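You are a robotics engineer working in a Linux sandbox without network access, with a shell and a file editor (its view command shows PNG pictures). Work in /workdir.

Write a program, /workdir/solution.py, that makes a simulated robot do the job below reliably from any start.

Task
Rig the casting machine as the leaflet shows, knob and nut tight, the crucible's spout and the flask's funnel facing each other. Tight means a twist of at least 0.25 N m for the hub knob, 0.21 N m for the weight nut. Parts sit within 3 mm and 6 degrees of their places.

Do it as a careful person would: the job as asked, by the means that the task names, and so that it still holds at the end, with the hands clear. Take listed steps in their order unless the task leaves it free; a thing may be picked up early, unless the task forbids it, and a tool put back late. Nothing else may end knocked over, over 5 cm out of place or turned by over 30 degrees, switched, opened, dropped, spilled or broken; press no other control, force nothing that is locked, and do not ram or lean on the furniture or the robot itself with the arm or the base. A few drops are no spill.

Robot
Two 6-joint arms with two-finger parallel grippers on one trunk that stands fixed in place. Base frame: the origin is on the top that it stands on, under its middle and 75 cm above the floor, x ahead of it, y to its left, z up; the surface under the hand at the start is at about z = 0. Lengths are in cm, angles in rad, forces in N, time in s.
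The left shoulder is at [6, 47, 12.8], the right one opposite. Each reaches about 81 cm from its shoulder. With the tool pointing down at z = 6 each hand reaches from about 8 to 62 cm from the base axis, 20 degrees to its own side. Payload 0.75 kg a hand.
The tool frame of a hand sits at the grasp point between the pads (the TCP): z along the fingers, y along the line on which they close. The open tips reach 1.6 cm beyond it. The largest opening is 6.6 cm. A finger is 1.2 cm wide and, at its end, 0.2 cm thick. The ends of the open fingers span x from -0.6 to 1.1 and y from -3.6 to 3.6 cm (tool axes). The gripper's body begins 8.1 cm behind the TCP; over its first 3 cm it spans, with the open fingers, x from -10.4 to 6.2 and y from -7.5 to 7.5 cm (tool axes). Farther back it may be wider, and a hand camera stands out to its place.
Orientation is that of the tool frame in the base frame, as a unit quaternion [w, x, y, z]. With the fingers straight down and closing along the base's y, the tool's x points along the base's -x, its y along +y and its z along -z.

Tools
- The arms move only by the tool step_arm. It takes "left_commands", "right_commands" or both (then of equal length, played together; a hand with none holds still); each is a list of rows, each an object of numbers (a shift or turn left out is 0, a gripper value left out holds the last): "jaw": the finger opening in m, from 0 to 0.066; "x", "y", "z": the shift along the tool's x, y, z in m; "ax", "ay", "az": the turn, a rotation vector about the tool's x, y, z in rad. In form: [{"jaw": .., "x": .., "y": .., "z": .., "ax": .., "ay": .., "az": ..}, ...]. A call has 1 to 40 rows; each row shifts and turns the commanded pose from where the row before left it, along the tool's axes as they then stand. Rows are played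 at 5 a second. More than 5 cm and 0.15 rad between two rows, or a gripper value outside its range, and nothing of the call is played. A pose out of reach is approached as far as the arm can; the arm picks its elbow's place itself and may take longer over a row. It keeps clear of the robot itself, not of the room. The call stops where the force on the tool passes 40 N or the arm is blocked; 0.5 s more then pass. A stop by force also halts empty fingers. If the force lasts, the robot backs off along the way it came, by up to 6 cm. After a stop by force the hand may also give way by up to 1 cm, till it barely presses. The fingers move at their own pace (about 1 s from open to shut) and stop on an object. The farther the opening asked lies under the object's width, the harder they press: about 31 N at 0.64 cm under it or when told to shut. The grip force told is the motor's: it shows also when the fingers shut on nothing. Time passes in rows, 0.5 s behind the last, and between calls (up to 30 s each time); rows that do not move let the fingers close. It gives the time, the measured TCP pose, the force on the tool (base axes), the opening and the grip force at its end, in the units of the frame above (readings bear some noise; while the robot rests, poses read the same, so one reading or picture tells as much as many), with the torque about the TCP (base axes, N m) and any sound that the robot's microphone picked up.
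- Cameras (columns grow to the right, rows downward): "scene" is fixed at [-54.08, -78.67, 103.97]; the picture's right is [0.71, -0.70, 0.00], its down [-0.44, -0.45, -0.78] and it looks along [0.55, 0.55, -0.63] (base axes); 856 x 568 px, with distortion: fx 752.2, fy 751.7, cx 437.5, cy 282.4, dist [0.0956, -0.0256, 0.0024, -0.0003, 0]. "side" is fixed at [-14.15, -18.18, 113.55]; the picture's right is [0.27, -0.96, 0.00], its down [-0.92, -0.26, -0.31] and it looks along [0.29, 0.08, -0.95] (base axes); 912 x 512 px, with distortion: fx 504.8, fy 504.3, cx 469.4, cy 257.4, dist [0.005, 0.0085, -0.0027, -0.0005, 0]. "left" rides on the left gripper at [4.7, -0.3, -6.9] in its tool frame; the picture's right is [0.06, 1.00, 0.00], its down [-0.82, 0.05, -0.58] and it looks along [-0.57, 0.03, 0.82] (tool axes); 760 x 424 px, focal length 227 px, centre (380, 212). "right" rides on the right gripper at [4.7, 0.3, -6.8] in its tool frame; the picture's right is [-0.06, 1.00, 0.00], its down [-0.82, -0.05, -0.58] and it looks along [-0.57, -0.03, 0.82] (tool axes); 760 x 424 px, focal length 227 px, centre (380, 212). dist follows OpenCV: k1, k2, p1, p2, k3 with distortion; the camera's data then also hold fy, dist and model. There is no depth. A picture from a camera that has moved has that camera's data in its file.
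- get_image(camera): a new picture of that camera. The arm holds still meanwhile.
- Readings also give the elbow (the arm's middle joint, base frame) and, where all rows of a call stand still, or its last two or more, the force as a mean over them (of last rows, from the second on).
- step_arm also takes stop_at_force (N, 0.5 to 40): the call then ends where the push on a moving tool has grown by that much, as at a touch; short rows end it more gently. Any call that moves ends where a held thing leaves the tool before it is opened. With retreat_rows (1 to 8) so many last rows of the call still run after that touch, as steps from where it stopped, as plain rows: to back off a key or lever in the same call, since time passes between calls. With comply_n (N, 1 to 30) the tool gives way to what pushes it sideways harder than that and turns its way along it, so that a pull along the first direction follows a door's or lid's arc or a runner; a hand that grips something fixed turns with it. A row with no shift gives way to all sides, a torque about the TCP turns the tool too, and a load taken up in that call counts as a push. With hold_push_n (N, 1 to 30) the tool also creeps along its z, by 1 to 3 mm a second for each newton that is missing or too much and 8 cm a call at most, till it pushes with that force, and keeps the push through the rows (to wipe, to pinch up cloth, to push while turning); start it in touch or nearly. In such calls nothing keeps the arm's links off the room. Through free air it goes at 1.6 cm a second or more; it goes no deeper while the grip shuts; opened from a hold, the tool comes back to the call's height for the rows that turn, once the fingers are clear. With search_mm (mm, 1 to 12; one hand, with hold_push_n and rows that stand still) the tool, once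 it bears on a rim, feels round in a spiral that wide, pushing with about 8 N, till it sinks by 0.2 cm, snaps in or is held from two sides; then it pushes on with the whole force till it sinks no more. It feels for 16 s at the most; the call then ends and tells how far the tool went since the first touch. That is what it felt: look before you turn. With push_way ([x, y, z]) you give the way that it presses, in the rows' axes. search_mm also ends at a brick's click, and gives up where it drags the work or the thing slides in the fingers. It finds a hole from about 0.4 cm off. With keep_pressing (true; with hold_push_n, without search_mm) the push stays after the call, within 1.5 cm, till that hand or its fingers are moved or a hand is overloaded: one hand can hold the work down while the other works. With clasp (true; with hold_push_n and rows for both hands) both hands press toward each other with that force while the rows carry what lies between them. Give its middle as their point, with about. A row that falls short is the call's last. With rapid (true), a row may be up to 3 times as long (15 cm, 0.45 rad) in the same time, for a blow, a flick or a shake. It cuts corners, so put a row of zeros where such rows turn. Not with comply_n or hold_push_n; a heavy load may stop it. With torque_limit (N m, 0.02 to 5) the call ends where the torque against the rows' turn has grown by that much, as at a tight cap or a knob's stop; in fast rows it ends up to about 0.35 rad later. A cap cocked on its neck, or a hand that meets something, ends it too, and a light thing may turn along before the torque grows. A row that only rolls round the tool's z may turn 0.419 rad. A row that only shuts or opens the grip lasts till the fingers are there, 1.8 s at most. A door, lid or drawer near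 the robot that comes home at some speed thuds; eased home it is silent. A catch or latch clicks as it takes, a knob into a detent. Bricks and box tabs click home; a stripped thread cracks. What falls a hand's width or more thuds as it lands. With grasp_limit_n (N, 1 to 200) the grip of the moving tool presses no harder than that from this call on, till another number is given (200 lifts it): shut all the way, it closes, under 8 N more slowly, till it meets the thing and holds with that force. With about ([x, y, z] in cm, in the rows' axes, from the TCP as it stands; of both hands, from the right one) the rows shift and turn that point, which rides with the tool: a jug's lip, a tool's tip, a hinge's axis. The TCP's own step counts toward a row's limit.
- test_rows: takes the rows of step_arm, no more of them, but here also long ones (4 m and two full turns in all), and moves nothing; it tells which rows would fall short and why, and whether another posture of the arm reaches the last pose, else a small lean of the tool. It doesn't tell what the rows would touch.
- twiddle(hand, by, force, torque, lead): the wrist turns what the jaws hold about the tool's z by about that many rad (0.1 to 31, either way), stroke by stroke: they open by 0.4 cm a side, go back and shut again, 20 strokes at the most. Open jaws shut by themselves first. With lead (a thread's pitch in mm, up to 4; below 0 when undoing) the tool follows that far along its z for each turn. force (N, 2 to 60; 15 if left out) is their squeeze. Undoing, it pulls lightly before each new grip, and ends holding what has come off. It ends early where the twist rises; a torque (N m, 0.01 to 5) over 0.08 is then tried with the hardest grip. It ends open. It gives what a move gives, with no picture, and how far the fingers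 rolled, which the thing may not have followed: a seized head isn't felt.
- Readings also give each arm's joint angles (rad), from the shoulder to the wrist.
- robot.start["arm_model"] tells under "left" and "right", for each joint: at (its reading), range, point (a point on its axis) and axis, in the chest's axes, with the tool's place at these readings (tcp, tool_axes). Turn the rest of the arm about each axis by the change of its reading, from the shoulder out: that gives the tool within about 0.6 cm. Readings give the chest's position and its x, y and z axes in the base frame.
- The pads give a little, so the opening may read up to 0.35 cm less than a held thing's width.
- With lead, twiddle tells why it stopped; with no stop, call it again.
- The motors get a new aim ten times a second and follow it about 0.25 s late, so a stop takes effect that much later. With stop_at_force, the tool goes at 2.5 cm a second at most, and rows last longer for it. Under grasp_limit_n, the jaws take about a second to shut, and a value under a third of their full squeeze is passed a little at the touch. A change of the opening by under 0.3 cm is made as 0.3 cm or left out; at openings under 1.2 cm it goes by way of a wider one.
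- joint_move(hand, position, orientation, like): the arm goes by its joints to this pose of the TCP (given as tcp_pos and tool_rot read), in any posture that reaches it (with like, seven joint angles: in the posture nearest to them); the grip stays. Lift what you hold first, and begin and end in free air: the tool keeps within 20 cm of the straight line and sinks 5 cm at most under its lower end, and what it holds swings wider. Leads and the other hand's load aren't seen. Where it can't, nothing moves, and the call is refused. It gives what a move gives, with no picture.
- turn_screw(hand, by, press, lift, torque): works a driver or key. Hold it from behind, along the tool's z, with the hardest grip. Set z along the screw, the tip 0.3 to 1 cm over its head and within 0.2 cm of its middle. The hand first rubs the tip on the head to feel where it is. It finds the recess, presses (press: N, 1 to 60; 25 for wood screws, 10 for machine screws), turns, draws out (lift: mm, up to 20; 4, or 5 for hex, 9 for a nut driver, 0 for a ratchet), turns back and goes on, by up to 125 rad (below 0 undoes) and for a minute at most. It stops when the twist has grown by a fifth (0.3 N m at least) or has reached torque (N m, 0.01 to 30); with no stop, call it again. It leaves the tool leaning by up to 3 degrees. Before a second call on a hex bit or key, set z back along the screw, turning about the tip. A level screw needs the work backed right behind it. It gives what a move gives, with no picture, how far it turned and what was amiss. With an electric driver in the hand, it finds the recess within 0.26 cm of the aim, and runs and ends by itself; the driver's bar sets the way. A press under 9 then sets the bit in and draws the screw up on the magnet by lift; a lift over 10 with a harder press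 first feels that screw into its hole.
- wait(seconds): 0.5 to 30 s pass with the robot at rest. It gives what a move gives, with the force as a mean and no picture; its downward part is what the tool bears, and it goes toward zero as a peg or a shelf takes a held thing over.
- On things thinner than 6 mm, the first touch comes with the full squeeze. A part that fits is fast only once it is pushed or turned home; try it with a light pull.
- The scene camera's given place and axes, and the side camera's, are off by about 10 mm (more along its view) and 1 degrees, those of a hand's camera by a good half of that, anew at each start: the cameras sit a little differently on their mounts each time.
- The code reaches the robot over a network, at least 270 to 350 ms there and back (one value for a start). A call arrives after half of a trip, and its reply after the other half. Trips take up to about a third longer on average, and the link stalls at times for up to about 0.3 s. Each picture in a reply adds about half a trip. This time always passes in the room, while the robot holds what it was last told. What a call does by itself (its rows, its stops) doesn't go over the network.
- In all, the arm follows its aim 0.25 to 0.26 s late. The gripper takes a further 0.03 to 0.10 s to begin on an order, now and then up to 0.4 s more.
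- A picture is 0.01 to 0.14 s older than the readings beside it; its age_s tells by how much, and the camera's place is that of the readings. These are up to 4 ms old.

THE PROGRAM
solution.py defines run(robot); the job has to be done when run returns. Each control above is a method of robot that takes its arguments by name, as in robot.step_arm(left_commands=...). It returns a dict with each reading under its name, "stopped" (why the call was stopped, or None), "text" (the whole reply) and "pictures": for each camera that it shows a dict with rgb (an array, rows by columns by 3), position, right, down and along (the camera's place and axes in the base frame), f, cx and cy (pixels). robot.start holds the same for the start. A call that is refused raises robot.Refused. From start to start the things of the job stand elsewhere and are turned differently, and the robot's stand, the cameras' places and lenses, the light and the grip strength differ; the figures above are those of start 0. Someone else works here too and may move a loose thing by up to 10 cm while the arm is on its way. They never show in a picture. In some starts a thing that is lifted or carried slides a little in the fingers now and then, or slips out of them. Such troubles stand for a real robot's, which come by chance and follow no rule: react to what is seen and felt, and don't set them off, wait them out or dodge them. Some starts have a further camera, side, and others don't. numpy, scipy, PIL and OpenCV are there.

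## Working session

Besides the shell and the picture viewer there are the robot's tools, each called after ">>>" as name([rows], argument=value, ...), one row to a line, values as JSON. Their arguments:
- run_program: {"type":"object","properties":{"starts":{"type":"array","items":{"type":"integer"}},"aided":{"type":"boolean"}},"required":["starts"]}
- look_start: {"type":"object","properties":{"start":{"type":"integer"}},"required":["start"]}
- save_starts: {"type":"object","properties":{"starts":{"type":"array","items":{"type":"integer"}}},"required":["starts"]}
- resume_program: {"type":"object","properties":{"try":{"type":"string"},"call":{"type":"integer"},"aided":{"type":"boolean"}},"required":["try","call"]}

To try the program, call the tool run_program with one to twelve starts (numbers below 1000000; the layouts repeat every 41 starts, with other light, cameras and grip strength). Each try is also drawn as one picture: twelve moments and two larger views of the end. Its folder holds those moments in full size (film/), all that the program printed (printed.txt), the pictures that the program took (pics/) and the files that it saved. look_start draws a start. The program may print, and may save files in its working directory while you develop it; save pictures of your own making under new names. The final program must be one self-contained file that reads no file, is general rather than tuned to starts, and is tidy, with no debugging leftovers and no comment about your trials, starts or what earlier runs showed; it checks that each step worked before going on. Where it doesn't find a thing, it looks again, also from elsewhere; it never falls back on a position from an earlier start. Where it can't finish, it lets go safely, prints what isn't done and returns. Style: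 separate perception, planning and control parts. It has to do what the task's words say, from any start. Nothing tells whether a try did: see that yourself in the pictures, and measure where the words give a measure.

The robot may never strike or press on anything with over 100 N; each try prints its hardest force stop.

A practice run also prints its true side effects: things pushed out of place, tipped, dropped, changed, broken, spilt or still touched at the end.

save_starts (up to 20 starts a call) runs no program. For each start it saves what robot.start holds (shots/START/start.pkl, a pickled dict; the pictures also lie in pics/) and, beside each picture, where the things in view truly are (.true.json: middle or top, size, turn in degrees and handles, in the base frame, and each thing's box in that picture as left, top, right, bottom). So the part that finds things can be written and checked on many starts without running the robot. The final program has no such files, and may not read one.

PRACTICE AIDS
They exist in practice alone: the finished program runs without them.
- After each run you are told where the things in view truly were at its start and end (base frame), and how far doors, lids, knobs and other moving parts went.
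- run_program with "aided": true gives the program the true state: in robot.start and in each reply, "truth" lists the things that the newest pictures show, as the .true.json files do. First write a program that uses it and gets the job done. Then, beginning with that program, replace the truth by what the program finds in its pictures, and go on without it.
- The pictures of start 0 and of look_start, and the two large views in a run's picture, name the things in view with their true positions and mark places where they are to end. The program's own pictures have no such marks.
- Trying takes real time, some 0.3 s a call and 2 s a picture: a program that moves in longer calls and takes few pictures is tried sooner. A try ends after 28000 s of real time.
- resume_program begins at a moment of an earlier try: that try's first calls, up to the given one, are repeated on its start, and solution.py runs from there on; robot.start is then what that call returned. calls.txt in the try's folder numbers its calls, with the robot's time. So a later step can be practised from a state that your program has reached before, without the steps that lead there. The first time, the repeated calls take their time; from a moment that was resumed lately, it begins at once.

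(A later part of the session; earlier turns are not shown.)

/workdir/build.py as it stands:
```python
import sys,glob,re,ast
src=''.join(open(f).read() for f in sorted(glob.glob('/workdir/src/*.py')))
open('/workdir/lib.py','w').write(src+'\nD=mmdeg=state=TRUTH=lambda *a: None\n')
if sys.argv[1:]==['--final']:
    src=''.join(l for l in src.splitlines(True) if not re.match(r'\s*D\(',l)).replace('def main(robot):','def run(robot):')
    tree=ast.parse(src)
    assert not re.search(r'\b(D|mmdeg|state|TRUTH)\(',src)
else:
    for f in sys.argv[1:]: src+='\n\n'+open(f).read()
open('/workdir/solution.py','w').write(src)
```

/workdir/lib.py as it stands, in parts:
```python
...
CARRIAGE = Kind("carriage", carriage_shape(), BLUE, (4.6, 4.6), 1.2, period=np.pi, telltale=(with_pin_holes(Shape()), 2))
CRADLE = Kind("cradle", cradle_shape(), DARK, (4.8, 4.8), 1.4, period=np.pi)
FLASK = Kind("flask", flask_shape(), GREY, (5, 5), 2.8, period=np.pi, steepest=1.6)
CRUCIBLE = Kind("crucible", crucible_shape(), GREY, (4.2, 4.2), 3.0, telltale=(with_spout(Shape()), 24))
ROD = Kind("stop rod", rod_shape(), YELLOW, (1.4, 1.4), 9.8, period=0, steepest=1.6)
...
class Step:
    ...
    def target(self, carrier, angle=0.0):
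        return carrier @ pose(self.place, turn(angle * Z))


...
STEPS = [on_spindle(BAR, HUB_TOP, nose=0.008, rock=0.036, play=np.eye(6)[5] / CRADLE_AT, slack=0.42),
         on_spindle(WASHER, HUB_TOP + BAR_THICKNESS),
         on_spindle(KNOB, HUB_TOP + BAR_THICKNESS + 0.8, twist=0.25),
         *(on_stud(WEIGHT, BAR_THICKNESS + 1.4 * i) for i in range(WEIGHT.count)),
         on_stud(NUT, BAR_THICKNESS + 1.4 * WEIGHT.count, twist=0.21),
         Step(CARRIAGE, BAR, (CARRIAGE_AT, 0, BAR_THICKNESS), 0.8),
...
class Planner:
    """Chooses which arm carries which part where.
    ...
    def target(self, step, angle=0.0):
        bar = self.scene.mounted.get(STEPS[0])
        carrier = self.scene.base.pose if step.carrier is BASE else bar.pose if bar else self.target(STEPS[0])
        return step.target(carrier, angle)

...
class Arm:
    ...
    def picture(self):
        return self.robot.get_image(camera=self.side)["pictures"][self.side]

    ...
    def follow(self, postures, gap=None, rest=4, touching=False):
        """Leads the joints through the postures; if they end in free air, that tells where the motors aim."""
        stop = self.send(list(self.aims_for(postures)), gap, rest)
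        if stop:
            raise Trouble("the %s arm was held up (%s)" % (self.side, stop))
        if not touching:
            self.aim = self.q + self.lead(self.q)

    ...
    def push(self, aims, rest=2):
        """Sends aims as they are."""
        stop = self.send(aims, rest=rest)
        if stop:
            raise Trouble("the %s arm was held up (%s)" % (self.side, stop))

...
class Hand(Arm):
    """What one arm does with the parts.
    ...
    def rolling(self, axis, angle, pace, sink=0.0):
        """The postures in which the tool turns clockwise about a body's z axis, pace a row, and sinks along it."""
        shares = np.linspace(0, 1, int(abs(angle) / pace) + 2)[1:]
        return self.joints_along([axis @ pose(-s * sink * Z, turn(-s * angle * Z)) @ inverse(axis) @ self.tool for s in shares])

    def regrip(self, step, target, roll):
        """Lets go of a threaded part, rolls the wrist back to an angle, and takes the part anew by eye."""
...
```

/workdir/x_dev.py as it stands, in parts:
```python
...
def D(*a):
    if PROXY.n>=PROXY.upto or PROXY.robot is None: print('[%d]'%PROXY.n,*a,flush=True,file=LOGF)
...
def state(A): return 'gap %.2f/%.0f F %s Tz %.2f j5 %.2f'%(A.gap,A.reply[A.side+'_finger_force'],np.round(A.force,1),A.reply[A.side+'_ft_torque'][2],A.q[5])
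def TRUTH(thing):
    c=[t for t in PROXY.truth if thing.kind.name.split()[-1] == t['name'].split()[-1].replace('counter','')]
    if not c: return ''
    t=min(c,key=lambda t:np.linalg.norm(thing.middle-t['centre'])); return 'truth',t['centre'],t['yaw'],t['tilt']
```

>>> run_program(starts=[151,153,154,155,156,157,158,159], aided=true)

```text
start 151: the program ran to its end; ended at 2328 s after 973 calls; force stops 0; side effects: none; picture: runs/047_start151/film.png
truly, at the start (base frame, cm): casting arm middle [18.0, 1.5, 4.9], turned -90.0 degrees; thick washer middle [30.0, 30.9, 1.4], turned 164.0 degrees; counterweight middle [29.9, 17.3, 0.7], turned 7.0 degrees; counterweight middle [8.7, 14.4, 0.7], turned 18.0 degrees; counterweight middle [20.9, 29.6, 1.7], turned 5.0 degrees; stop rod middle [43.0, 36.4, 6.0], turned -88.0 degrees; flask cradle middle [9.3, -7.2, 1.4], turned -168.0 degrees; plaster flask middle [34.6, -13.1, 2.5], turned -78.0 degrees; crucible carriage middle [3.2, -25.5, 0.9], turned -48.0 degrees; crucible middle [20.8, -23.0, 1.9], turned 67.0 degrees; hub knob middle [39.9, 13.9, 1.1], turned 164.0 degrees; weight nut middle [2.2, 12.5, 0.8], turned -34.0 degrees; arm rest middle [18.0, 1.5, 0.6], turned -90.0 degrees; flask chock middle [29.5, -23.0, 1.2], turned -90.0 degrees; casting machine leaflet middle [56.9, 1.5, 13.3], turned -90.0 degrees; weight board middle [33.2, 32.6, 1.5], turned -88.0 degrees
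truly, at the end (base frame, cm): casting arm middle [32.5, -0.3, 9.9], turned -90.0 degrees; thick washer middle [32.5, 1.5, 7.8], turned 157.0 degrees; counterweight middle [32.5, 13.1, 9.5], turned 128.0 degrees; counterweight middle [32.5, 13.0, 10.9], turned 154.0 degrees; counterweight middle [32.5, 13.0, 8.1], turned 158.0 degrees; stop rod middle [28.9, -3.7, 5.8], turned 13.0 degrees; flask cradle middle [32.5, -12.6, 8.8], turned -90.0 degrees; plaster flask middle [32.5, -12.6, 11.0], turned -90.0 degrees; crucible carriage middle [32.4, -5.7, 8.3], turned 90.0 degrees; crucible middle [32.4, -6.4, 10.2], turned -90.0 degrees; hub knob middle [32.5, 1.5, 9.3], turned 38.0 degrees; weight nut middle [32.5, 13.0, 12.4], turned 121.0 degrees; stepped stick middle [32.0, -51.5, 8.0], turned -90.0 degrees; end knob middle [24.5, -51.5, 2.0], turned -90.0 degrees; stick board middle [28.5, -51.5, 1.0], turned -90.0 degrees; weight board middle [33.1, 32.5, 1.5], turned -88.0 degrees
The machine is rigged.
calls 973 cpu 69 MB 282

start 153: the program ran to its end; ended at 1887 s after 840 calls; force stops 0; side effects: none; picture: runs/047_start153/film.png
truly, at the start (base frame, cm): casting arm middle [12.2, 5.7, 4.3], turned 81.0 degrees; thick washer middle [35.5, 32.4, 1.4], turned -160.0 degrees; counterweight middle [42.9, 34.6, 1.7], turned -169.0 degrees; counterweight middle [28.7, 22.3, 0.7], turned -155.0 degrees; counterweight middle [53.7, 42.2, 0.7], turned 170.0 degrees; stop rod middle [40.5, 42.0, 6.0], turned -90.0 degrees; flask cradle middle [17.8, -20.0, 1.4], turned -103.0 degrees; plaster flask middle [38.4, 20.5, 2.5], turned 145.0 degrees; crucible carriage middle [28.9, -21.3, 0.9], turned 99.0 degrees; crucible middle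 [48.9, -17.0, 1.9], turned 22.0 degrees; hub knob middle [14.0, 28.2, 1.1], turned 95.0 degrees; weight nut middle [30.3, 51.1, 0.8], turned -119.0 degrees; flask chock middle [29.5, -13.0, 1.2], turned -90.0 degrees; casting machine leaflet middle [56.9, 11.5, 13.3], turned -90.0 degrees; arm rest middle [14.3, 10.5, 0.6], turned -80.0 degrees; stepped stick middle [32.0, -41.5, 8.0], turned -90.0 degrees
truly, at the end (base frame, cm): casting arm middle [32.5, 9.7, 9.9], turned -90.0 degrees; thick washer middle [32.6, 11.5, 7.8], turned 157.0 degrees; counterweight middle [32.5, 22.9, 9.5], turned 14.0 degrees; counterweight middle [32.5, 22.9, 10.9], turned 128.0 degrees; counterweight middle [32.6, 22.9, 8.1], turned -113.0 degrees; stop rod middle [28.9, 6.3, 5.8], turned -115.0 degrees; flask cradle middle [32.4, -2.8, 8.8], turned -91.0 degrees; plaster flask middle [32.4, -2.8, 11.0], turned -91.0 degrees; crucible carriage middle [32.5, 4.3, 8.3], turned 90.0 degrees; crucible middle [32.5, 3.6, 10.2], turned -90.0 degrees; hub knob middle [32.5, 11.5, 9.3], turned 54.0 degrees; weight nut middle [32.5, 23.0, 12.4], turned 72.0 degrees; stepped stick middle [32.0, -41.5, 8.0], turned -90.0 degrees; end knob middle [24.5, -41.5, 2.0], turned -90.0 degrees; stick board middle [28.5, -41.5, 1.0], turned -90.0 degrees; weight board middle [30.4, 38.5, 1.5], turned -90.0 degrees
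The machine is rigged.
calls 840 cpu 62 MB 266

start 154: the program ran to its end; ended at 2029 s after 881 calls; force stops 0; side effects: none; picture: runs/047_start154/film.png
truly, at the start (base frame, cm): casting arm middle [18.4, -15.5, 3.7], turned -179.0 degrees; thick washer middle [30.0, -6.4, 0.4], turned 55.0 degrees; counterweight middle [10.6, 16.8, 0.7], turned -155.0 degrees; counterweight middle [44.9, 12.7, 0.7], turned 9.0 degrees; counterweight middle [45.9, 23.5, 1.7], turned 78.0 degrees; stop rod middle [44.2, 32.9, 6.0], turned -83.0 degrees; flask cradle middle [44.3, -23.0, 1.4], turned -123.0 degrees; plaster flask middle [8.9, -25.7, 2.5], turned 36.0 degrees; crucible carriage middle [23.7, -30.6, 0.9], turned 6.0 degrees; crucible middle [43.2, -6.9, 1.9], turned -165.0 degrees; hub knob middle [35.9, 47.3, 1.1], turned 94.0 degrees; weight nut middle [15.1, 31.1, 0.8], turned 66.0 degrees; arm rest middle [23.0, 1.5, 0.6], turned -90.0 degrees; flask chock middle [34.5, -23.0, 1.2], turned -90.0 degrees; weight board middle [34.7, 28.2, 1.5], turned -83.0 degrees; casting machine leaflet middle [60.1, -1.7, 13.3], turned -90.0 degrees
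truly, at the end (base frame, cm): casting arm middle [37.5, -0.3, 9.9], turned -90.0 degrees; thick washer middle [37.5, 1.5, 7.8], turned -180.0 degrees; counterweight middle [37.6, 13.0, 10.9], turned -91.0 degrees; counterweight middle [37.6, 13.0, 8.1], turned 141.0 degrees; counterweight middle [37.6, 13.0, 9.5], turned -24.0 degrees; stop rod middle [33.9, -3.7, 5.8], turned -13.0 degrees; flask cradle middle [37.5, -12.6, 8.7], turned 90.0 degrees; plaster flask middle [37.5, -12.8, 11.0], turned -90.0 degrees; crucible carriage middle [37.5, -5.7, 8.3], turned -90.0 degrees; crucible middle [37.5, -6.4, 10.1], turned -90.0 degrees; hub knob middle [37.5, 1.5, 9.3], turned -149.0 degrees; weight nut middle [37.6, 13.0, 12.4], turned -175.0 degrees; stepped stick middle [37.0, -51.5, 8.0], turned -90.0 degrees; end knob middle [29.5, -51.5, 2.0], turned -90.0 degrees; stick board middle [33.5, -51.5, 1.0], turned -90.0 degrees; weight board middle [34.6, 28.2, 1.5], turned -83.0 degrees
The machine is rigged.
calls 881 cpu 65 MB 274

start 155: the program ran to its end; ended at 2084 s after 897 calls; force stops 0; side effects: none; picture: runs/047_start155/film.png
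truly, at the start (base frame, cm): casting arm middle [28.2, 2.6, 4.5], turned -75.0 degrees; thick washer middle [47.1, 12.3, 0.4], turned 56.0 degrees; counterweight middle [58.2, 34.1, 0.7], turned -150.0 degrees; counterweight middle [9.8, 34.3, 0.7], turned -24.0 degrees; counterweight middle [47.0, 19.8, 0.7], turned -111.0 degrees; stop rod middle [45.1, 37.5, 6.0], turned -90.0 degrees; flask cradle middle [18.6, -30.2, 1.4], turned -28.0 degrees; plaster flask middle [20.5, -19.4, 2.5], turned 53.0 degrees; crucible carriage middle [50.4, -22.9, 0.9], turned 160.0 degrees; crucible middle [48.2, -32.6, 1.9], turned -92.0 degrees; hub knob middle [39.2, 21.1, 1.1], turned 1.0 degrees; weight nut middle [58.9, 41.8, 0.8], turned 117.0 degrees; flask chock middle [34.5, -18.0, 1.2], turned -90.0 degrees; arm rest middle [23.7, 1.9, 0.6], turned -89.0 degrees; casting machine leaflet middle [61.9, 6.5, 13.3], turned -90.0 degrees; weight board middle [35.1, 34.1, 1.5], turned -90.0 degrees
truly, at the end (base frame, cm): casting arm middle [37.5, 4.7, 9.9], turned -90.0 degrees; thick washer middle [37.5, 6.5, 7.8], turned -85.0 degrees; counterweight middle [37.7, 18.0, 9.5], turned 161.0 degrees; counterweight middle [37.6, 18.0, 10.9], turned -72.0 degrees; counterweight middle [37.6, 18.0, 8.1], turned -67.0 degrees; stop rod middle [33.9, 1.3, 5.8], turned -112.0 degrees; flask cradle middle [37.5, -7.6, 8.7], turned -90.0 degrees; plaster flask middle [37.5, -7.8, 11.0], turned -90.0 degrees; crucible carriage middle [37.5, -0.6, 8.3], turned 90.0 degrees; crucible middle [37.5, -1.3, 10.1], turned -90.0 degrees; hub knob middle [37.5, 6.5, 9.3], turned 40.0 degrees; weight nut middle [37.6, 18.0, 12.4], turned -83.0 degrees; stepped stick middle [37.0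, -46.5, 8.0], turned -90.0 degrees; end knob middle [29.5, -46.5, 2.0], turned -90.0 degrees; stick board middle [33.5, -46.5, 1.0], turned -90.0 degrees; weight board middle [35.0, 34.1, 1.5], turned -90.0 degrees
The machine is rigged.
calls 897 cpu 66 MB 276

start 156: the program ran to its end; ended at 2076 s after 899 calls; force stops 0; side effects: none; picture: runs/047_start156/film.png
truly, at the start (base frame, cm): casting arm middle [23.0, -12.8, 4.9], turned -87.0 degrees; thick washer middle [12.4, 20.0, 0.4], turned 163.0 degrees; counterweight middle [31.6, 28.4, 1.7], turned -17.0 degrees; counterweight middle [28.0, 8.5, 0.7], turned -114.0 degrees; counterweight middle [38.0, 38.3, 0.7], turned 74.0 degrees; stop rod middle [45.5, 27.0, 6.0], turned -90.0 degrees; flask cradle middle [41.7, -32.4, 1.4], turned 175.0 degrees; plaster flask middle [44.0, -40.5, 2.5], turned -176.0 degrees; crucible carriage middle [22.0, -44.5, 0.9], turned -155.0 degrees; crucible middle [33.7, -19.0, 1.9], turned 148.0 degrees; hub knob middle [43.0, 3.2, 1.1], turned 86.0 degrees; weight nut middle [9.4, 10.2, 0.8], turned 86.0 degrees; flask chock middle [34.5, -28.0, 1.2], turned -90.0 degrees; arm rest middle [24.9, -10.3, 0.6], turned -88.0 degrees; stepped stick middle [37.0, -56.5, 8.0], turned -90.0 degrees; weight board middle [35.5, 23.5, 1.5], turned -90.0 degrees
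truly, at the end (base frame, cm): casting arm middle [37.5, -5.3, 9.9], turned -90.0 degrees; thick washer middle [37.5, -3.5, 7.8], turned -37.0 degrees; counterweight middle [37.5, 8.0, 10.9], turned -9.0 degrees; counterweight middle [37.6, 8.0, 8.1], turned 82.0 degrees; counterweight middle [37.5, 8.0, 9.5], turned -111.0 degrees; stop rod middle [33.9, -8.7, 5.8], turned -8.0 degrees; flask cradle middle [37.5, -17.6, 8.7], turned 90.0 degrees; plaster flask middle [37.5, -17.6, 11.0], turned -90.0 degrees; crucible carriage middle [37.5, -10.7, 8.3], turned 90.0 degrees; crucible middle [37.5, -11.4, 10.1], turned -90.0 degrees; hub knob middle [37.5, -3.5, 9.3], turned -77.0 degrees; weight nut middle [37.5, 8.0, 12.4], turned 120.0 degrees; stepped stick middle [37.0, -56.5, 8.0], turned -90.0 degrees; end knob middle [29.5, -56.5, 2.0], turned -90.0 degrees; stick board middle [33.5, -56.5, 1.0], turned -90.0 degrees; flask chock middle [34.5, -28.0, 1.2], turned -90.0 degrees
The machine is rigged.
calls 899 cpu 70 MB 284

start 157: the program ran to its end; ended at 2149 s after 952 calls; force stops 0; side effects: none; picture: runs/047_start157/film.png
truly, at the start (base frame, cm): casting arm middle [16.3, -1.6, 4.1], turned -85.0 degrees; thick washer middle [11.1, 28.5, 0.4], turned -101.0 degrees; counterweight middle [27.2, -6.4, 1.4], turned 72.0 degrees; counterweight middle [22.2, 25.8, 1.7], turned -105.0 degrees; counterweight middle [35.0, 10.8, 0.7], turned -21.0 degrees; stop rod middle [36.1, 34.4, 6.0], turned -88.0 degrees; flask cradle middle [16.4, -28.9, 1.4], turned 0.0 degrees; plaster flask middle [33.9, -40.0, 2.5], turned -117.0 degrees; crucible carriage middle [0.7, -30.6, 0.9], turned -50.0 degrees; crucible middle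 [36.4, -26.2, 1.9], turned -127.0 degrees; hub knob middle [50.2, 27.4, 1.1], turned 15.0 degrees; weight nut middle [23.5, 9.0, 0.9], turned -86.0 degrees; flask chock middle [24.5, -23.0, 1.2], turned -90.0 degrees; casting machine leaflet middle [51.8, -1.4, 13.3], turned -90.0 degrees; arm rest middle [10.7, 3.8, 0.6], turned -85.0 degrees; stepped stick middle [27.0, -51.5, 8.0], turned -90.0 degrees
truly, at the end (base frame, cm): casting arm middle [27.5, -0.3, 9.9], turned -90.0 degrees; thick washer middle [27.5, 1.5, 7.8], turned -158.0 degrees; counterweight middle [27.6, 13.1, 8.1], turned -87.0 degrees; counterweight middle [27.6, 13.0, 9.5], turned 36.0 degrees; counterweight middle [27.6, 13.0, 10.9], turned 88.0 degrees; stop rod middle [23.9, -3.7, 5.8], turned 14.0 degrees; flask cradle middle [27.5, -12.7, 8.7], turned -90.0 degrees; plaster flask middle [27.5, -12.6, 11.0], turned -90.0 degrees; crucible carriage middle [27.5, -5.7, 8.3], turned 90.0 degrees; crucible middle [27.5, -6.4, 10.1], turned -91.0 degrees; hub knob middle [27.5, 1.5, 9.3], turned -32.0 degrees; weight nut middle [27.6, 13.0, 12.4], turned -118.0 degrees; stepped stick middle [27.0, -51.5, 8.0], turned -90.0 degrees; end knob middle [19.5, -51.5, 2.0], turned -90.0 degrees; stick board middle [23.5, -51.5, 1.0], turned -90.0 degrees; weight board middle [26.2, 30.5, 1.5], turned -88.0 degrees
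The machine is rigged.
calls 952 cpu 81 MB 273

start 158: the program ran to its end; ended at 2245 s after 983 calls; force stops 0; side effects: none; picture: runs/047_start158/film.png
truly, at the start (base frame, cm): casting arm middle [17.2, -3.3, 4.1], turned -85.0 degrees; thick washer middle [46.2, 5.6, 0.4], turned -14.0 degrees; counterweight middle [39.3, 9.7, 0.7], turned 40.0 degrees; counterweight middle [18.7, 33.7, 0.7], turned -157.0 degrees; counterweight middle [30.1, 18.3, 1.7], turned -10.0 degrees; stop rod middle [45.5, 27.0, 6.0], turned -90.0 degrees; flask cradle middle [35.6, -19.4, 1.4], turned 4.0 degrees; plaster flask middle [26.3, -35.8, 2.5], turned 79.0 degrees; crucible carriage middle [14.2, -24.6, 0.9], turned -176.0 degrees; crucible middle [44.4, -24.6, 1.9], turned -87.0 degrees; hub knob middle [6.8, 15.9, 1.1], turned 97.0 degrees; weight nut middle [48.1, 11.0, 0.8], turned 170.0 degrees; weight board middle [35.5, 23.5, 1.5], turned -90.0 degrees; flask chock middle [34.5, -28.0, 1.2], turned -90.0 degrees; arm rest middle [22.6, -3.0, 0.6], turned -85.0 degrees; casting machine leaflet middle [61.9, -3.5, 13.3], turned -90.0 degrees
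truly, at the end (base frame, cm): casting arm middle [37.5, -5.3, 9.9], turned -91.0 degrees; thick washer middle [37.5, -3.5, 7.8], turned 87.0 degrees; counterweight middle [37.5, 8.0, 10.9], turned -154.0 degrees; counterweight middle [37.6, 8.0, 9.5], turned -173.0 degrees; counterweight middle [37.6, 8.0, 8.1], turned -112.0 degrees; stop rod middle [33.9, -8.7, 5.8], turned -15.0 degrees; flask cradle middle [37.4, -17.7, 8.8], turned 90.0 degrees; plaster flask middle [37.4, -17.7, 11.0], turned -90.0 degrees; crucible carriage middle [37.4, -10.7, 8.3], turned 89.0 degrees; crucible middle [37.4, -11.4, 10.1], turned -91.0 degrees; hub knob middle [37.5, -3.5, 9.3], turned -24.0 degrees; weight nut middle [37.6, 8.0, 12.4], turned 50.0 degrees; stepped stick middle [37.0, -56.5, 8.0], turned -90.0 degrees; end knob middle [29.5, -56.5, 2.0], turned -90.0 degrees; stick board middle [33.5, -56.5, 1.0], turned -90.0 degrees; flask chock middle [34.5, -28.0, 1.2], turned -90.0 degrees
Trouble: the right arm does not reach that far
The machine is rigged.
calls 983 cpu 72 MB 269

start 159: the program ran to its end; ended at 1985 s after 851 calls; force stops 0; side effects: none; picture: runs/047_start159/film.png
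truly, at the start (base frame, cm): casting arm middle [18.5, 9.5, 4.3], turned 55.0 degrees; thick washer middle [15.2, 28.7, 0.4], turned 58.0 degrees; counterweight middle [42.0, 18.3, 0.7], turned 130.0 degrees; counterweight middle [55.1, 35.4, 0.7], turned 61.0 degrees; counterweight middle [25.1, 39.9, 1.7], turned -131.0 degrees; stop rod middle [45.5, 37.0, 6.0], turned -90.0 degrees; flask cradle middle [13.1, -16.5, 1.4], turned 37.0 degrees; plaster flask middle [38.3, -8.8, 2.5], turned 14.0 degrees; crucible carriage middle [14.8, -26.6, 0.9], turned 27.0 degrees; crucible middle [37.6, -29.3, 1.9], turned -35.0 degrees; hub knob middle [43.8, 49.0, 1.1], turned -46.0 degrees; weight nut middle [38.5, 28.2, 1.8], turned -149.0 degrees; arm rest middle [26.6, 11.0, 0.6], turned -99.0 degrees; flask chock middle [34.5, -18.0, 1.2], turned -90.0 degrees; weight board middle [35.5, 33.5, 1.5], turned -90.0 degrees; casting machine leaflet middle [61.0, 2.8, 13.3], turned -93.0 degrees
truly, at the end (base frame, cm): casting arm middle [37.5, 4.7, 9.9], turned -90.0 degrees; thick washer middle [37.5, 6.5, 7.8], turned 159.0 degrees; counterweight middle [37.7, 18.0, 10.9], turned -132.0 degrees; counterweight middle [37.7, 17.9, 9.5], turned 148.0 degrees; counterweight middle [37.6, 18.0, 8.1], turned -24.0 degrees; stop rod middle [33.9, 1.3, 5.8], turned 134.0 degrees; flask cradle middle [37.4, -7.7, 8.8], turned 90.0 degrees; plaster flask middle [37.4, -7.7, 11.0], turned -90.0 degrees; crucible carriage middle [37.5, -0.7, 8.3], turned -90.0 degrees; crucible middle [37.5, -1.4, 10.1], turned -90.0 degrees; hub knob middle [37.5, 6.5, 9.3], turned -97.0 degrees; weight nut middle [37.6, 18.0, 12.4], turned 45.0 degrees; stepped stick middle [37.0,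 -46.5, 8.0], turned -90.0 degrees; end knob middle [29.5, -46.5, 2.0], turned -90.0 degrees; stick board middle [33.5, -46.5, 1.0], turned -90.0 degrees; weight board middle [35.5, 33.5, 1.5], turned -90.0 degrees
Trouble: the machine does not show
The machine is rigged.
calls 851 cpu 63 MB 276
```

```bash
cd /workdir; cat > x_tight.py <<'E'
_screw=Hand.screw
def screw(self,step,target):
    _screw(self,step,target)
    D('MEAS stop',step.kind.name,state(self))
    self.regrip(step,target,np.clip(self.roll+0.7,-1,2.0))
    for i in range(22):
        self.follow(self.rolling(target(),0.025,0.025),rest=3,touching=True) if i==0 else self.push([self.aim-0.025*np.eye(6)[5]],rest=3)
        r=self.reply; Tz=r[self.side+'_ft_torque'][2]; F=self.force; q=self.q[5]
        self.picture()
        t=TRUTH(self.load)
        D('MEAS',step.kind.name,'%.2f'%Tz,'%.1f'%np.degrees(q),np.round(F,0),t[2] if t else None)
Hand.screw=screw
del STEPS[7:]
Planner.order=lambda self,thing:max([i for i,step in enumerate(STEPS) if step.kind is thing.kind]+[99*(thing.kind in (CARRIAGE,CRADLE,FLASK,CRUCIBLE,ROD))])
Planner.rescue=lambda self:None
E
python3 build.py x_dev.py x_tight.py; ls runs/047_start151; for d in runs/047_start* runs/045_start*; do echo $d $(grep "placed hub knob\|placed weight nut" $d/log.txt | sed 's/.*placed \([a-z ]*\) \[.*\], \(-*[0-9.]*\), [0-9]*)/\1 \2;/'); done
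```

```text
calls.txt
film
film.png
log.txt
pics
printed.txt
record.pkl
solution.py
runs/047_start151 hub knob 38.0; weight nut 121.0;
runs/047_start153 hub knob 54.0; weight nut 72.0;
runs/047_start154 hub knob -150.0; weight nut -176.0;
runs/047_start155 hub knob 39.0; weight nut -83.0;
runs/047_start156 hub knob -78.0; weight nut 120.0;
runs/047_start157 hub knob -32.0; weight nut -118.0; weight nut -118.0;
runs/047_start158 hub knob -24.0; weight nut 50.0; weight nut 50.0;
runs/047_start159 hub knob -98.0; weight nut 45.0;
runs/045_start145 hub knob 8.0; weight nut 4.0;
runs/045_start146 hub knob -114.0; weight nut -58.0;
runs/045_start147 hub knob 160.0; weight nut 80.0;
runs/045_start148 hub knob 176.0; weight nut -12.0;
runs/045_start149 hub knob 116.0; weight nut -43.0;
runs/045_start150 hub knob 40.0; weight nut 47.0;
runs/045_start151 hub knob -71.0; weight nut 26.0;
runs/045_start152 hub knob -83.0; weight nut 137.0;
```

>>> run_program(starts=[153,154,155,156,157,2], aided=true)

```text
start 153: the program ran to its end; ended at 1619 s after 735 calls; force stops 0; side effects: none; picture: runs/048_start153/film.png
truly, at the start (base frame, cm): casting arm middle [12.2, 5.7, 4.3], turned 81.0 degrees; thick washer middle [35.5, 32.4, 1.4], turned -160.0 degrees; counterweight middle [42.9, 34.6, 1.7], turned -169.0 degrees; counterweight middle [28.7, 22.3, 0.7], turned -155.0 degrees; counterweight middle [53.7, 42.2, 0.7], turned 170.0 degrees; stop rod middle [40.5, 42.0, 6.0], turned -90.0 degrees; flask cradle middle [17.8, -20.0, 1.4], turned -103.0 degrees; plaster flask middle [38.4, 20.5, 2.5], turned 145.0 degrees; crucible carriage middle [28.9, -21.3, 0.9], turned 99.0 degrees; crucible middle [48.9, -17.0, 1.9], turned 22.0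 degrees; hub knob middle [14.0, 28.2, 1.1], turned 95.0 degrees; weight nut middle [30.3, 51.1, 0.8], turned -119.0 degrees; flask chock middle [29.5, -13.0, 1.2], turned -90.0 degrees; casting machine leaflet middle [56.9, 11.5, 13.3], turned -90.0 degrees; arm rest middle [14.3, 10.5, 0.6], turned -80.0 degrees; stepped stick middle [32.0, -41.5, 8.0], turned -90.0 degrees
truly, at the end (base frame, cm): casting arm middle [32.5, 9.7, 9.9], turned -90.0 degrees; thick washer middle [32.5, 11.5, 7.8], turned -68.0 degrees; counterweight middle [32.6, 22.9, 9.5], turned -71.0 degrees; counterweight middle [32.6, 23.0, 10.9], turned 142.0 degrees; counterweight middle [32.6, 22.9, 8.1], turned 140.0 degrees; stop rod middle [40.5, 42.0, 6.0], turned -90.0 degrees; flask cradle middle [17.8, -20.0, 1.4], turned -103.0 degrees; plaster flask middle [38.4, 20.5, 2.5], turned 145.0 degrees; crucible carriage middle [28.9, -21.3, 0.9], turned 99.0 degrees; crucible middle [48.9, -17.0, 1.9], turned 22.0 degrees; hub knob middle [32.5, 11.5, 9.3], turned 110.0 degrees; weight nut middle [32.5, 23.0, 12.4], turned -79.0 degrees; stepped stick middle [32.0, -41.5, 8.0], turned -90.0 degrees; end knob middle [24.5, -41.5, 2.0], turned -90.0 degrees; stick board middle [28.5, -41.5, 1.0], turned -90.0 degrees; weight board middle [30.5, 38.5, 1.5], turned -90.0 degrees
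The machine is rigged.
calls 735 cpu 52 MB 280

start 154: the program ran to its end; ended at 1531 s after 686 calls; force stops 0; side effects: none; picture: runs/048_start154/film.png
truly, at the start (base frame, cm): casting arm middle [18.4, -15.5, 3.7], turned -179.0 degrees; thick washer middle [30.0, -6.4, 0.4], turned 55.0 degrees; counterweight middle [10.6, 16.8, 0.7], turned -155.0 degrees; counterweight middle [44.9, 12.7, 0.7], turned 9.0 degrees; counterweight middle [45.9, 23.5, 1.7], turned 78.0 degrees; stop rod middle [44.2, 32.9, 6.0], turned -83.0 degrees; flask cradle middle [44.3, -23.0, 1.4], turned -123.0 degrees; plaster flask middle [8.9, -25.7, 2.5], turned 36.0 degrees; crucible carriage middle [23.7, -30.6, 0.9], turned 6.0 degrees; crucible middle [43.2, -6.9, 1.9], turned -165.0 degrees; hub knob middle [35.9, 47.3, 1.1], turned 94.0 degrees; weight nut middle [15.1, 31.1, 0.8], turned 66.0 degrees; arm rest middle [23.0, 1.5, 0.6], turned -90.0 degrees; flask chock middle [34.5, -23.0, 1.2], turned -90.0 degrees; weight board middle [34.7, 28.2, 1.5], turned -83.0 degrees; casting machine leaflet middle [60.1, -1.7, 13.3], turned -90.0 degrees
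truly, at the end (base frame, cm): casting arm middle [37.5, -0.3, 9.9], turned -90.0 degrees; thick washer middle [37.5, 1.5, 7.8], turned 177.0 degrees; counterweight middle [37.5, 12.9, 9.5], turned -101.0 degrees; counterweight middle [37.5, 12.9, 10.9], turned 82.0 degrees; counterweight middle [37.4, 13.0, 8.1], turned -113.0 degrees; stop rod middle [44.2, 32.9, 6.0], turned -83.0 degrees; flask cradle middle [44.3, -23.0, 1.4], turned -123.0 degrees; plaster flask middle [8.9, -25.7, 2.5], turned 36.0 degrees; crucible carriage middle [23.7, -30.6, 0.9], turned 6.0 degrees; crucible middle [43.2, -6.9, 1.9], turned -165.0 degrees; hub knob middle [37.5, 1.5, 9.3], turned -140.0 degrees; weight nut middle [37.5, 13.0, 12.4], turned -150.0 degrees; stepped stick middle [37.0, -51.5, 8.0], turned -90.0 degrees; end knob middle [29.5, -51.5, 2.0], turned -90.0 degrees; stick board middle [33.5, -51.5, 1.0], turned -90.0 degrees; weight board middle [34.7, 28.2, 1.5], turned -83.0 degrees
Trouble: the right arm does not reach that far
Trouble: the machine does not show
The machine is rigged.
calls 686 cpu 46 MB 262

start 155: the program ran to its end; ended at 1696 s after 743 calls; force stops 0; side effects: none; picture: runs/048_start155/film.png
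truly, at the start (base frame, cm): casting arm middle [28.2, 2.6, 4.5], turned -75.0 degrees; thick washer middle [47.1, 12.3, 0.4], turned 56.0 degrees; counterweight middle [58.2, 34.1, 0.7], turned -150.0 degrees; counterweight middle [9.8, 34.3, 0.7], turned -24.0 degrees; counterweight middle [47.0, 19.8, 0.7], turned -111.0 degrees; stop rod middle [45.1, 37.5, 6.0], turned -90.0 degrees; flask cradle middle [18.6, -30.2, 1.4], turned -28.0 degrees; plaster flask middle [20.5, -19.4, 2.5], turned 53.0 degrees; crucible carriage middle [50.4, -22.9, 0.9], turned 160.0 degrees; crucible middle [48.2, -32.6, 1.9], turned -92.0 degrees; hub knob middle [39.2, 21.1, 1.1], turned 1.0 degrees; weight nut middle [58.9, 41.8, 0.8], turned 117.0 degrees; flask chock middle [34.5, -18.0, 1.2], turned -90.0 degrees; arm rest middle [23.7, 1.9, 0.6], turned -89.0 degrees; casting machine leaflet middle [61.9, 6.5, 13.3], turned -90.0 degrees; weight board middle [35.1, 34.1, 1.5], turned -90.0 degrees
truly, at the end (base frame, cm): casting arm middle [37.5, 4.7, 9.9], turned -90.0 degrees; thick washer middle [37.5, 6.5, 7.8], turned 156.0 degrees; counterweight middle [37.6, 18.0, 8.1], turned -129.0 degrees; counterweight middle [37.5, 18.1, 10.9], turned -97.0 degrees; counterweight middle [37.5, 18.0, 9.5], turned 83.0 degrees; stop rod middle [45.1, 37.5, 6.0], turned -90.0 degrees; flask cradle middle [18.6, -30.2, 1.4], turned -28.0 degrees; plaster flask middle [20.5, -19.4, 2.5], turned 53.0 degrees; crucible carriage middle [50.4, -22.9, 0.9], turned 160.0 degrees; crucible middle [48.2, -32.6, 1.9], turned -92.0 degrees; hub knob middle [37.5, 6.5, 9.3], turned 17.0 degrees; weight nut middle [37.5, 18.0, 12.4], turned 61.0 degrees; stepped stick middle [37.0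, -46.5, 8.0], turned -90.0 degrees; end knob middle [29.5, -46.5, 2.0], turned -90.0 degrees; stick board middle [33.5, -46.5, 1.0], turned -90.0 degrees; weight board middle [35.1, 34.1, 1.5], turned -90.0 degrees
Trouble: the left arm was held up (out of reach)
The machine is rigged.
calls 743 cpu 49 MB 260

start 156: the program ran to its end; ended at 1548 s after 696 calls; force stops 0; side effects: none; picture: runs/048_start156/film.png
truly, at the start (base frame, cm): casting arm middle [23.0, -12.8, 4.9], turned -87.0 degrees; thick washer middle [12.4, 20.0, 0.4], turned 163.0 degrees; counterweight middle [31.6, 28.4, 1.7], turned -17.0 degrees; counterweight middle [28.0, 8.5, 0.7], turned -114.0 degrees; counterweight middle [38.0, 38.3, 0.7], turned 74.0 degrees; stop rod middle [45.5, 27.0, 6.0], turned -90.0 degrees; flask cradle middle [41.7, -32.4, 1.4], turned 175.0 degrees; plaster flask middle [44.0, -40.5, 2.5], turned -176.0 degrees; crucible carriage middle [22.0, -44.5, 0.9], turned -155.0 degrees; crucible middle [33.7, -19.0, 1.9], turned 148.0 degrees; hub knob middle [43.0, 3.2, 1.1], turned 86.0 degrees; weight nut middle [9.4, 10.2, 0.8], turned 86.0 degrees; flask chock middle [34.5, -28.0, 1.2], turned -90.0 degrees; arm rest middle [24.9, -10.3, 0.6], turned -88.0 degrees; stepped stick middle [37.0, -56.5, 8.0], turned -90.0 degrees; weight board middle [35.5, 23.5, 1.5], turned -90.0 degrees
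truly, at the end (base frame, cm): casting arm middle [37.5, -5.3, 9.9], turned -91.0 degrees; thick washer middle [37.4, -3.5, 7.8], turned -99.0 degrees; counterweight middle [37.7, 8.1, 9.5], turned -108.0 degrees; counterweight middle [37.7, 8.0, 8.1], turned 67.0 degrees; counterweight middle [37.7, 8.1, 10.9], turned 174.0 degrees; stop rod middle [45.5, 27.0, 6.0], turned -90.0 degrees; flask cradle middle [41.7, -32.4, 1.4], turned 175.0 degrees; plaster flask middle [44.0, -40.5, 2.5], turned -176.0 degrees; crucible carriage middle [22.0, -44.5, 0.9], turned -155.0 degrees; crucible middle [33.7, -19.0, 1.9], turned 148.0 degrees; hub knob middle [37.5, -3.5, 9.3], turned 81.0 degrees; weight nut middle [37.7, 8.0, 12.4], turned 120.0 degrees; stepped stick middle [37.0, -56.5, 8.0], turned -90.0 degrees; end knob middle [29.5, -56.5, 2.0], turned -90.0 degrees; stick board middle [33.5, -56.5, 1.0], turned -90.0 degrees; flask chock middle [34.5, -28.0, 1.2], turned -90.0 degrees
The machine is rigged.
calls 696 cpu 49 MB 264

start 157: the program ran to its end; ended at 1973 s after 812 calls; force stops 1, the hardest at 40 N; side effects: none; picture: runs/048_start157/film.png
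truly, at the start (base frame, cm): casting arm middle [16.3, -1.6, 4.1], turned -85.0 degrees; thick washer middle [11.1, 28.5, 0.4], turned -101.0 degrees; counterweight middle [27.2, -6.4, 1.4], turned 72.0 degrees; counterweight middle [22.2, 25.8, 1.7], turned -105.0 degrees; counterweight middle [35.0, 10.8, 0.7], turned -21.0 degrees; stop rod middle [36.1, 34.4, 6.0], turned -88.0 degrees; flask cradle middle [16.4, -28.9, 1.4], turned 0.0 degrees; plaster flask middle [33.9, -40.0, 2.5], turned -117.0 degrees; crucible carriage middle [0.7, -30.6, 0.9], turned -50.0 degrees; crucible middle [36.4, -26.2, 1.9], turned -127.0 degrees; hub knob middle [50.2, 27.4, 1.1], turned 15.0 degrees; weight nut middle [23.5, 9.0, 0.9], turned -86.0 degrees; flask chock middle [24.5, -23.0, 1.2], turned -90.0 degrees; casting machine leaflet middle [51.8, -1.4, 13.3], turned -90.0 degrees; arm rest middle [10.7, 3.8, 0.6], turned -85.0 degrees; stepped stick middle [27.0, -51.5, 8.0], turned -90.0 degrees
truly, at the end (base frame, cm): casting arm middle [27.4, -0.3, 9.9], turned -91.0 degrees; thick washer middle [27.5, 1.6, 7.8], turned 8.0 degrees; counterweight middle [27.5, 13.0, 10.9], turned -37.0 degrees; counterweight middle [27.6, 13.0, 8.1], turned -24.0 degrees; counterweight middle [27.6, 13.0, 9.5], turned -81.0 degrees; stop rod middle [36.1, 34.4, 6.0], turned -88.0 degrees; flask cradle middle [16.4, -28.9, 1.4], turned 0.0 degrees; plaster flask middle [33.9, -40.0, 2.5], turned -117.0 degrees; crucible carriage middle [0.7, -30.6, 0.9], turned -50.0 degrees; crucible middle [36.4, -26.2, 1.9], turned -127.0 degrees; hub knob middle [27.5, 1.5, 9.3], turned -90.0 degrees; weight nut middle [27.6, 13.0, 12.4], turned 140.0 degrees; stepped stick middle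 [27.0, -51.5, 8.0], turned -90.0 degrees; end knob middle [19.5, -51.5, 2.0], turned -90.0 degrees; stick board middle [23.5, -51.5, 1.0], turned -90.0 degrees; weight board middle [26.3, 30.5, 1.5], turned -88.0 degrees
Trouble: the right arm does not reach that far
Trouble: the left arm does not reach that far
Trouble: the weight does not show in the fingers
Trouble: the right arm was held up (stopped in row 4 (right hand): the force on the tool passed its limit at 40 N (the readings are from after the stop); the commanded pose is now the measured one)
Trouble: the right arm was held up (stopped in row 4 (right hand): the held thing left the tool; the commanded pose is now the measured one)
Trouble: the right arm does not reach that far
The machine is rigged.
calls 812 cpu 107 MB 316

start 2: the program ran to its end; ended at 1513 s after 669 calls; force stops 0; side effects: none; picture: runs/048_start2/film.png
truly, at the start (base frame, cm): casting arm middle [11.4, 16.0, 3.7], turned 94.0 degrees; thick washer middle [49.0, 46.4, 0.4], turned 100.0 degrees; counterweight middle [27.7, 28.2, 0.7], turned 51.0 degrees; counterweight middle [23.9, 20.6, 0.7], turned 171.0 degrees; counterweight middle [19.8, 39.2, 1.7], turned -164.0 degrees; stop rod middle [40.5, 42.0, 6.0], turned -90.0 degrees; flask cradle middle [31.8, -3.4, 1.4], turned -123.0 degrees; plaster flask middle [26.8, -29.7, 2.5], turned -139.0 degrees; crucible carriage middle [9.2, -18.9, 0.9], turned 34.0 degrees; crucible middle [42.0, -21.8, 1.9], turned -82.0 degrees; hub knob middle [42.0, 21.1, 1.1], turned -110.0 degrees; weight nut middle [39.5, 27.7, 0.8], turned 51.0 degrees; flask chock middle [29.5, -13.0, 1.2], turned -90.0 degrees; arm rest middle [15.8, 16.1, 0.6], turned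 -86.0 degrees; casting machine leaflet middle [56.9, 11.5, 13.3], turned -90.0 degrees; weight board middle [30.5, 38.5, 1.5], turned -90.0 degrees
truly, at the end (base frame, cm): casting arm middle [32.5, 9.7, 9.9], turned -91.0 degrees; thick washer middle [32.5, 11.5, 7.8], turned 5.0 degrees; counterweight middle [32.7, 23.0, 9.5], turned 94.0 degrees; counterweight middle [32.6, 23.0, 8.1], turned 42.0 degrees; counterweight middle [32.6, 23.1, 10.9], turned 173.0 degrees; stop rod middle [40.5, 42.0, 6.0], turned -90.0 degrees; flask cradle middle [31.8, -3.4, 1.4], turned -123.0 degrees; plaster flask middle [26.8, -29.7, 2.5], turned -139.0 degrees; crucible carriage middle [9.2, -18.9, 0.9], turned 34.0 degrees; crucible middle [42.0, -21.8, 1.9], turned -82.0 degrees; hub knob middle [32.5, 11.5, 9.3], turned 68.0 degrees; weight nut middle [32.7, 23.0, 12.4], turned -19.0 degrees; stepped stick middle [32.0, -41.5, 8.0], turned -90.0 degrees; end knob middle [24.5, -41.5, 2.0], turned -90.0 degrees; stick board middle [28.5, -41.5, 1.0], turned -90.0 degrees; weight board middle [30.5, 38.5, 1.5], turned -90.0 degrees
The machine is rigged.
calls 669 cpu 43 MB 259
```

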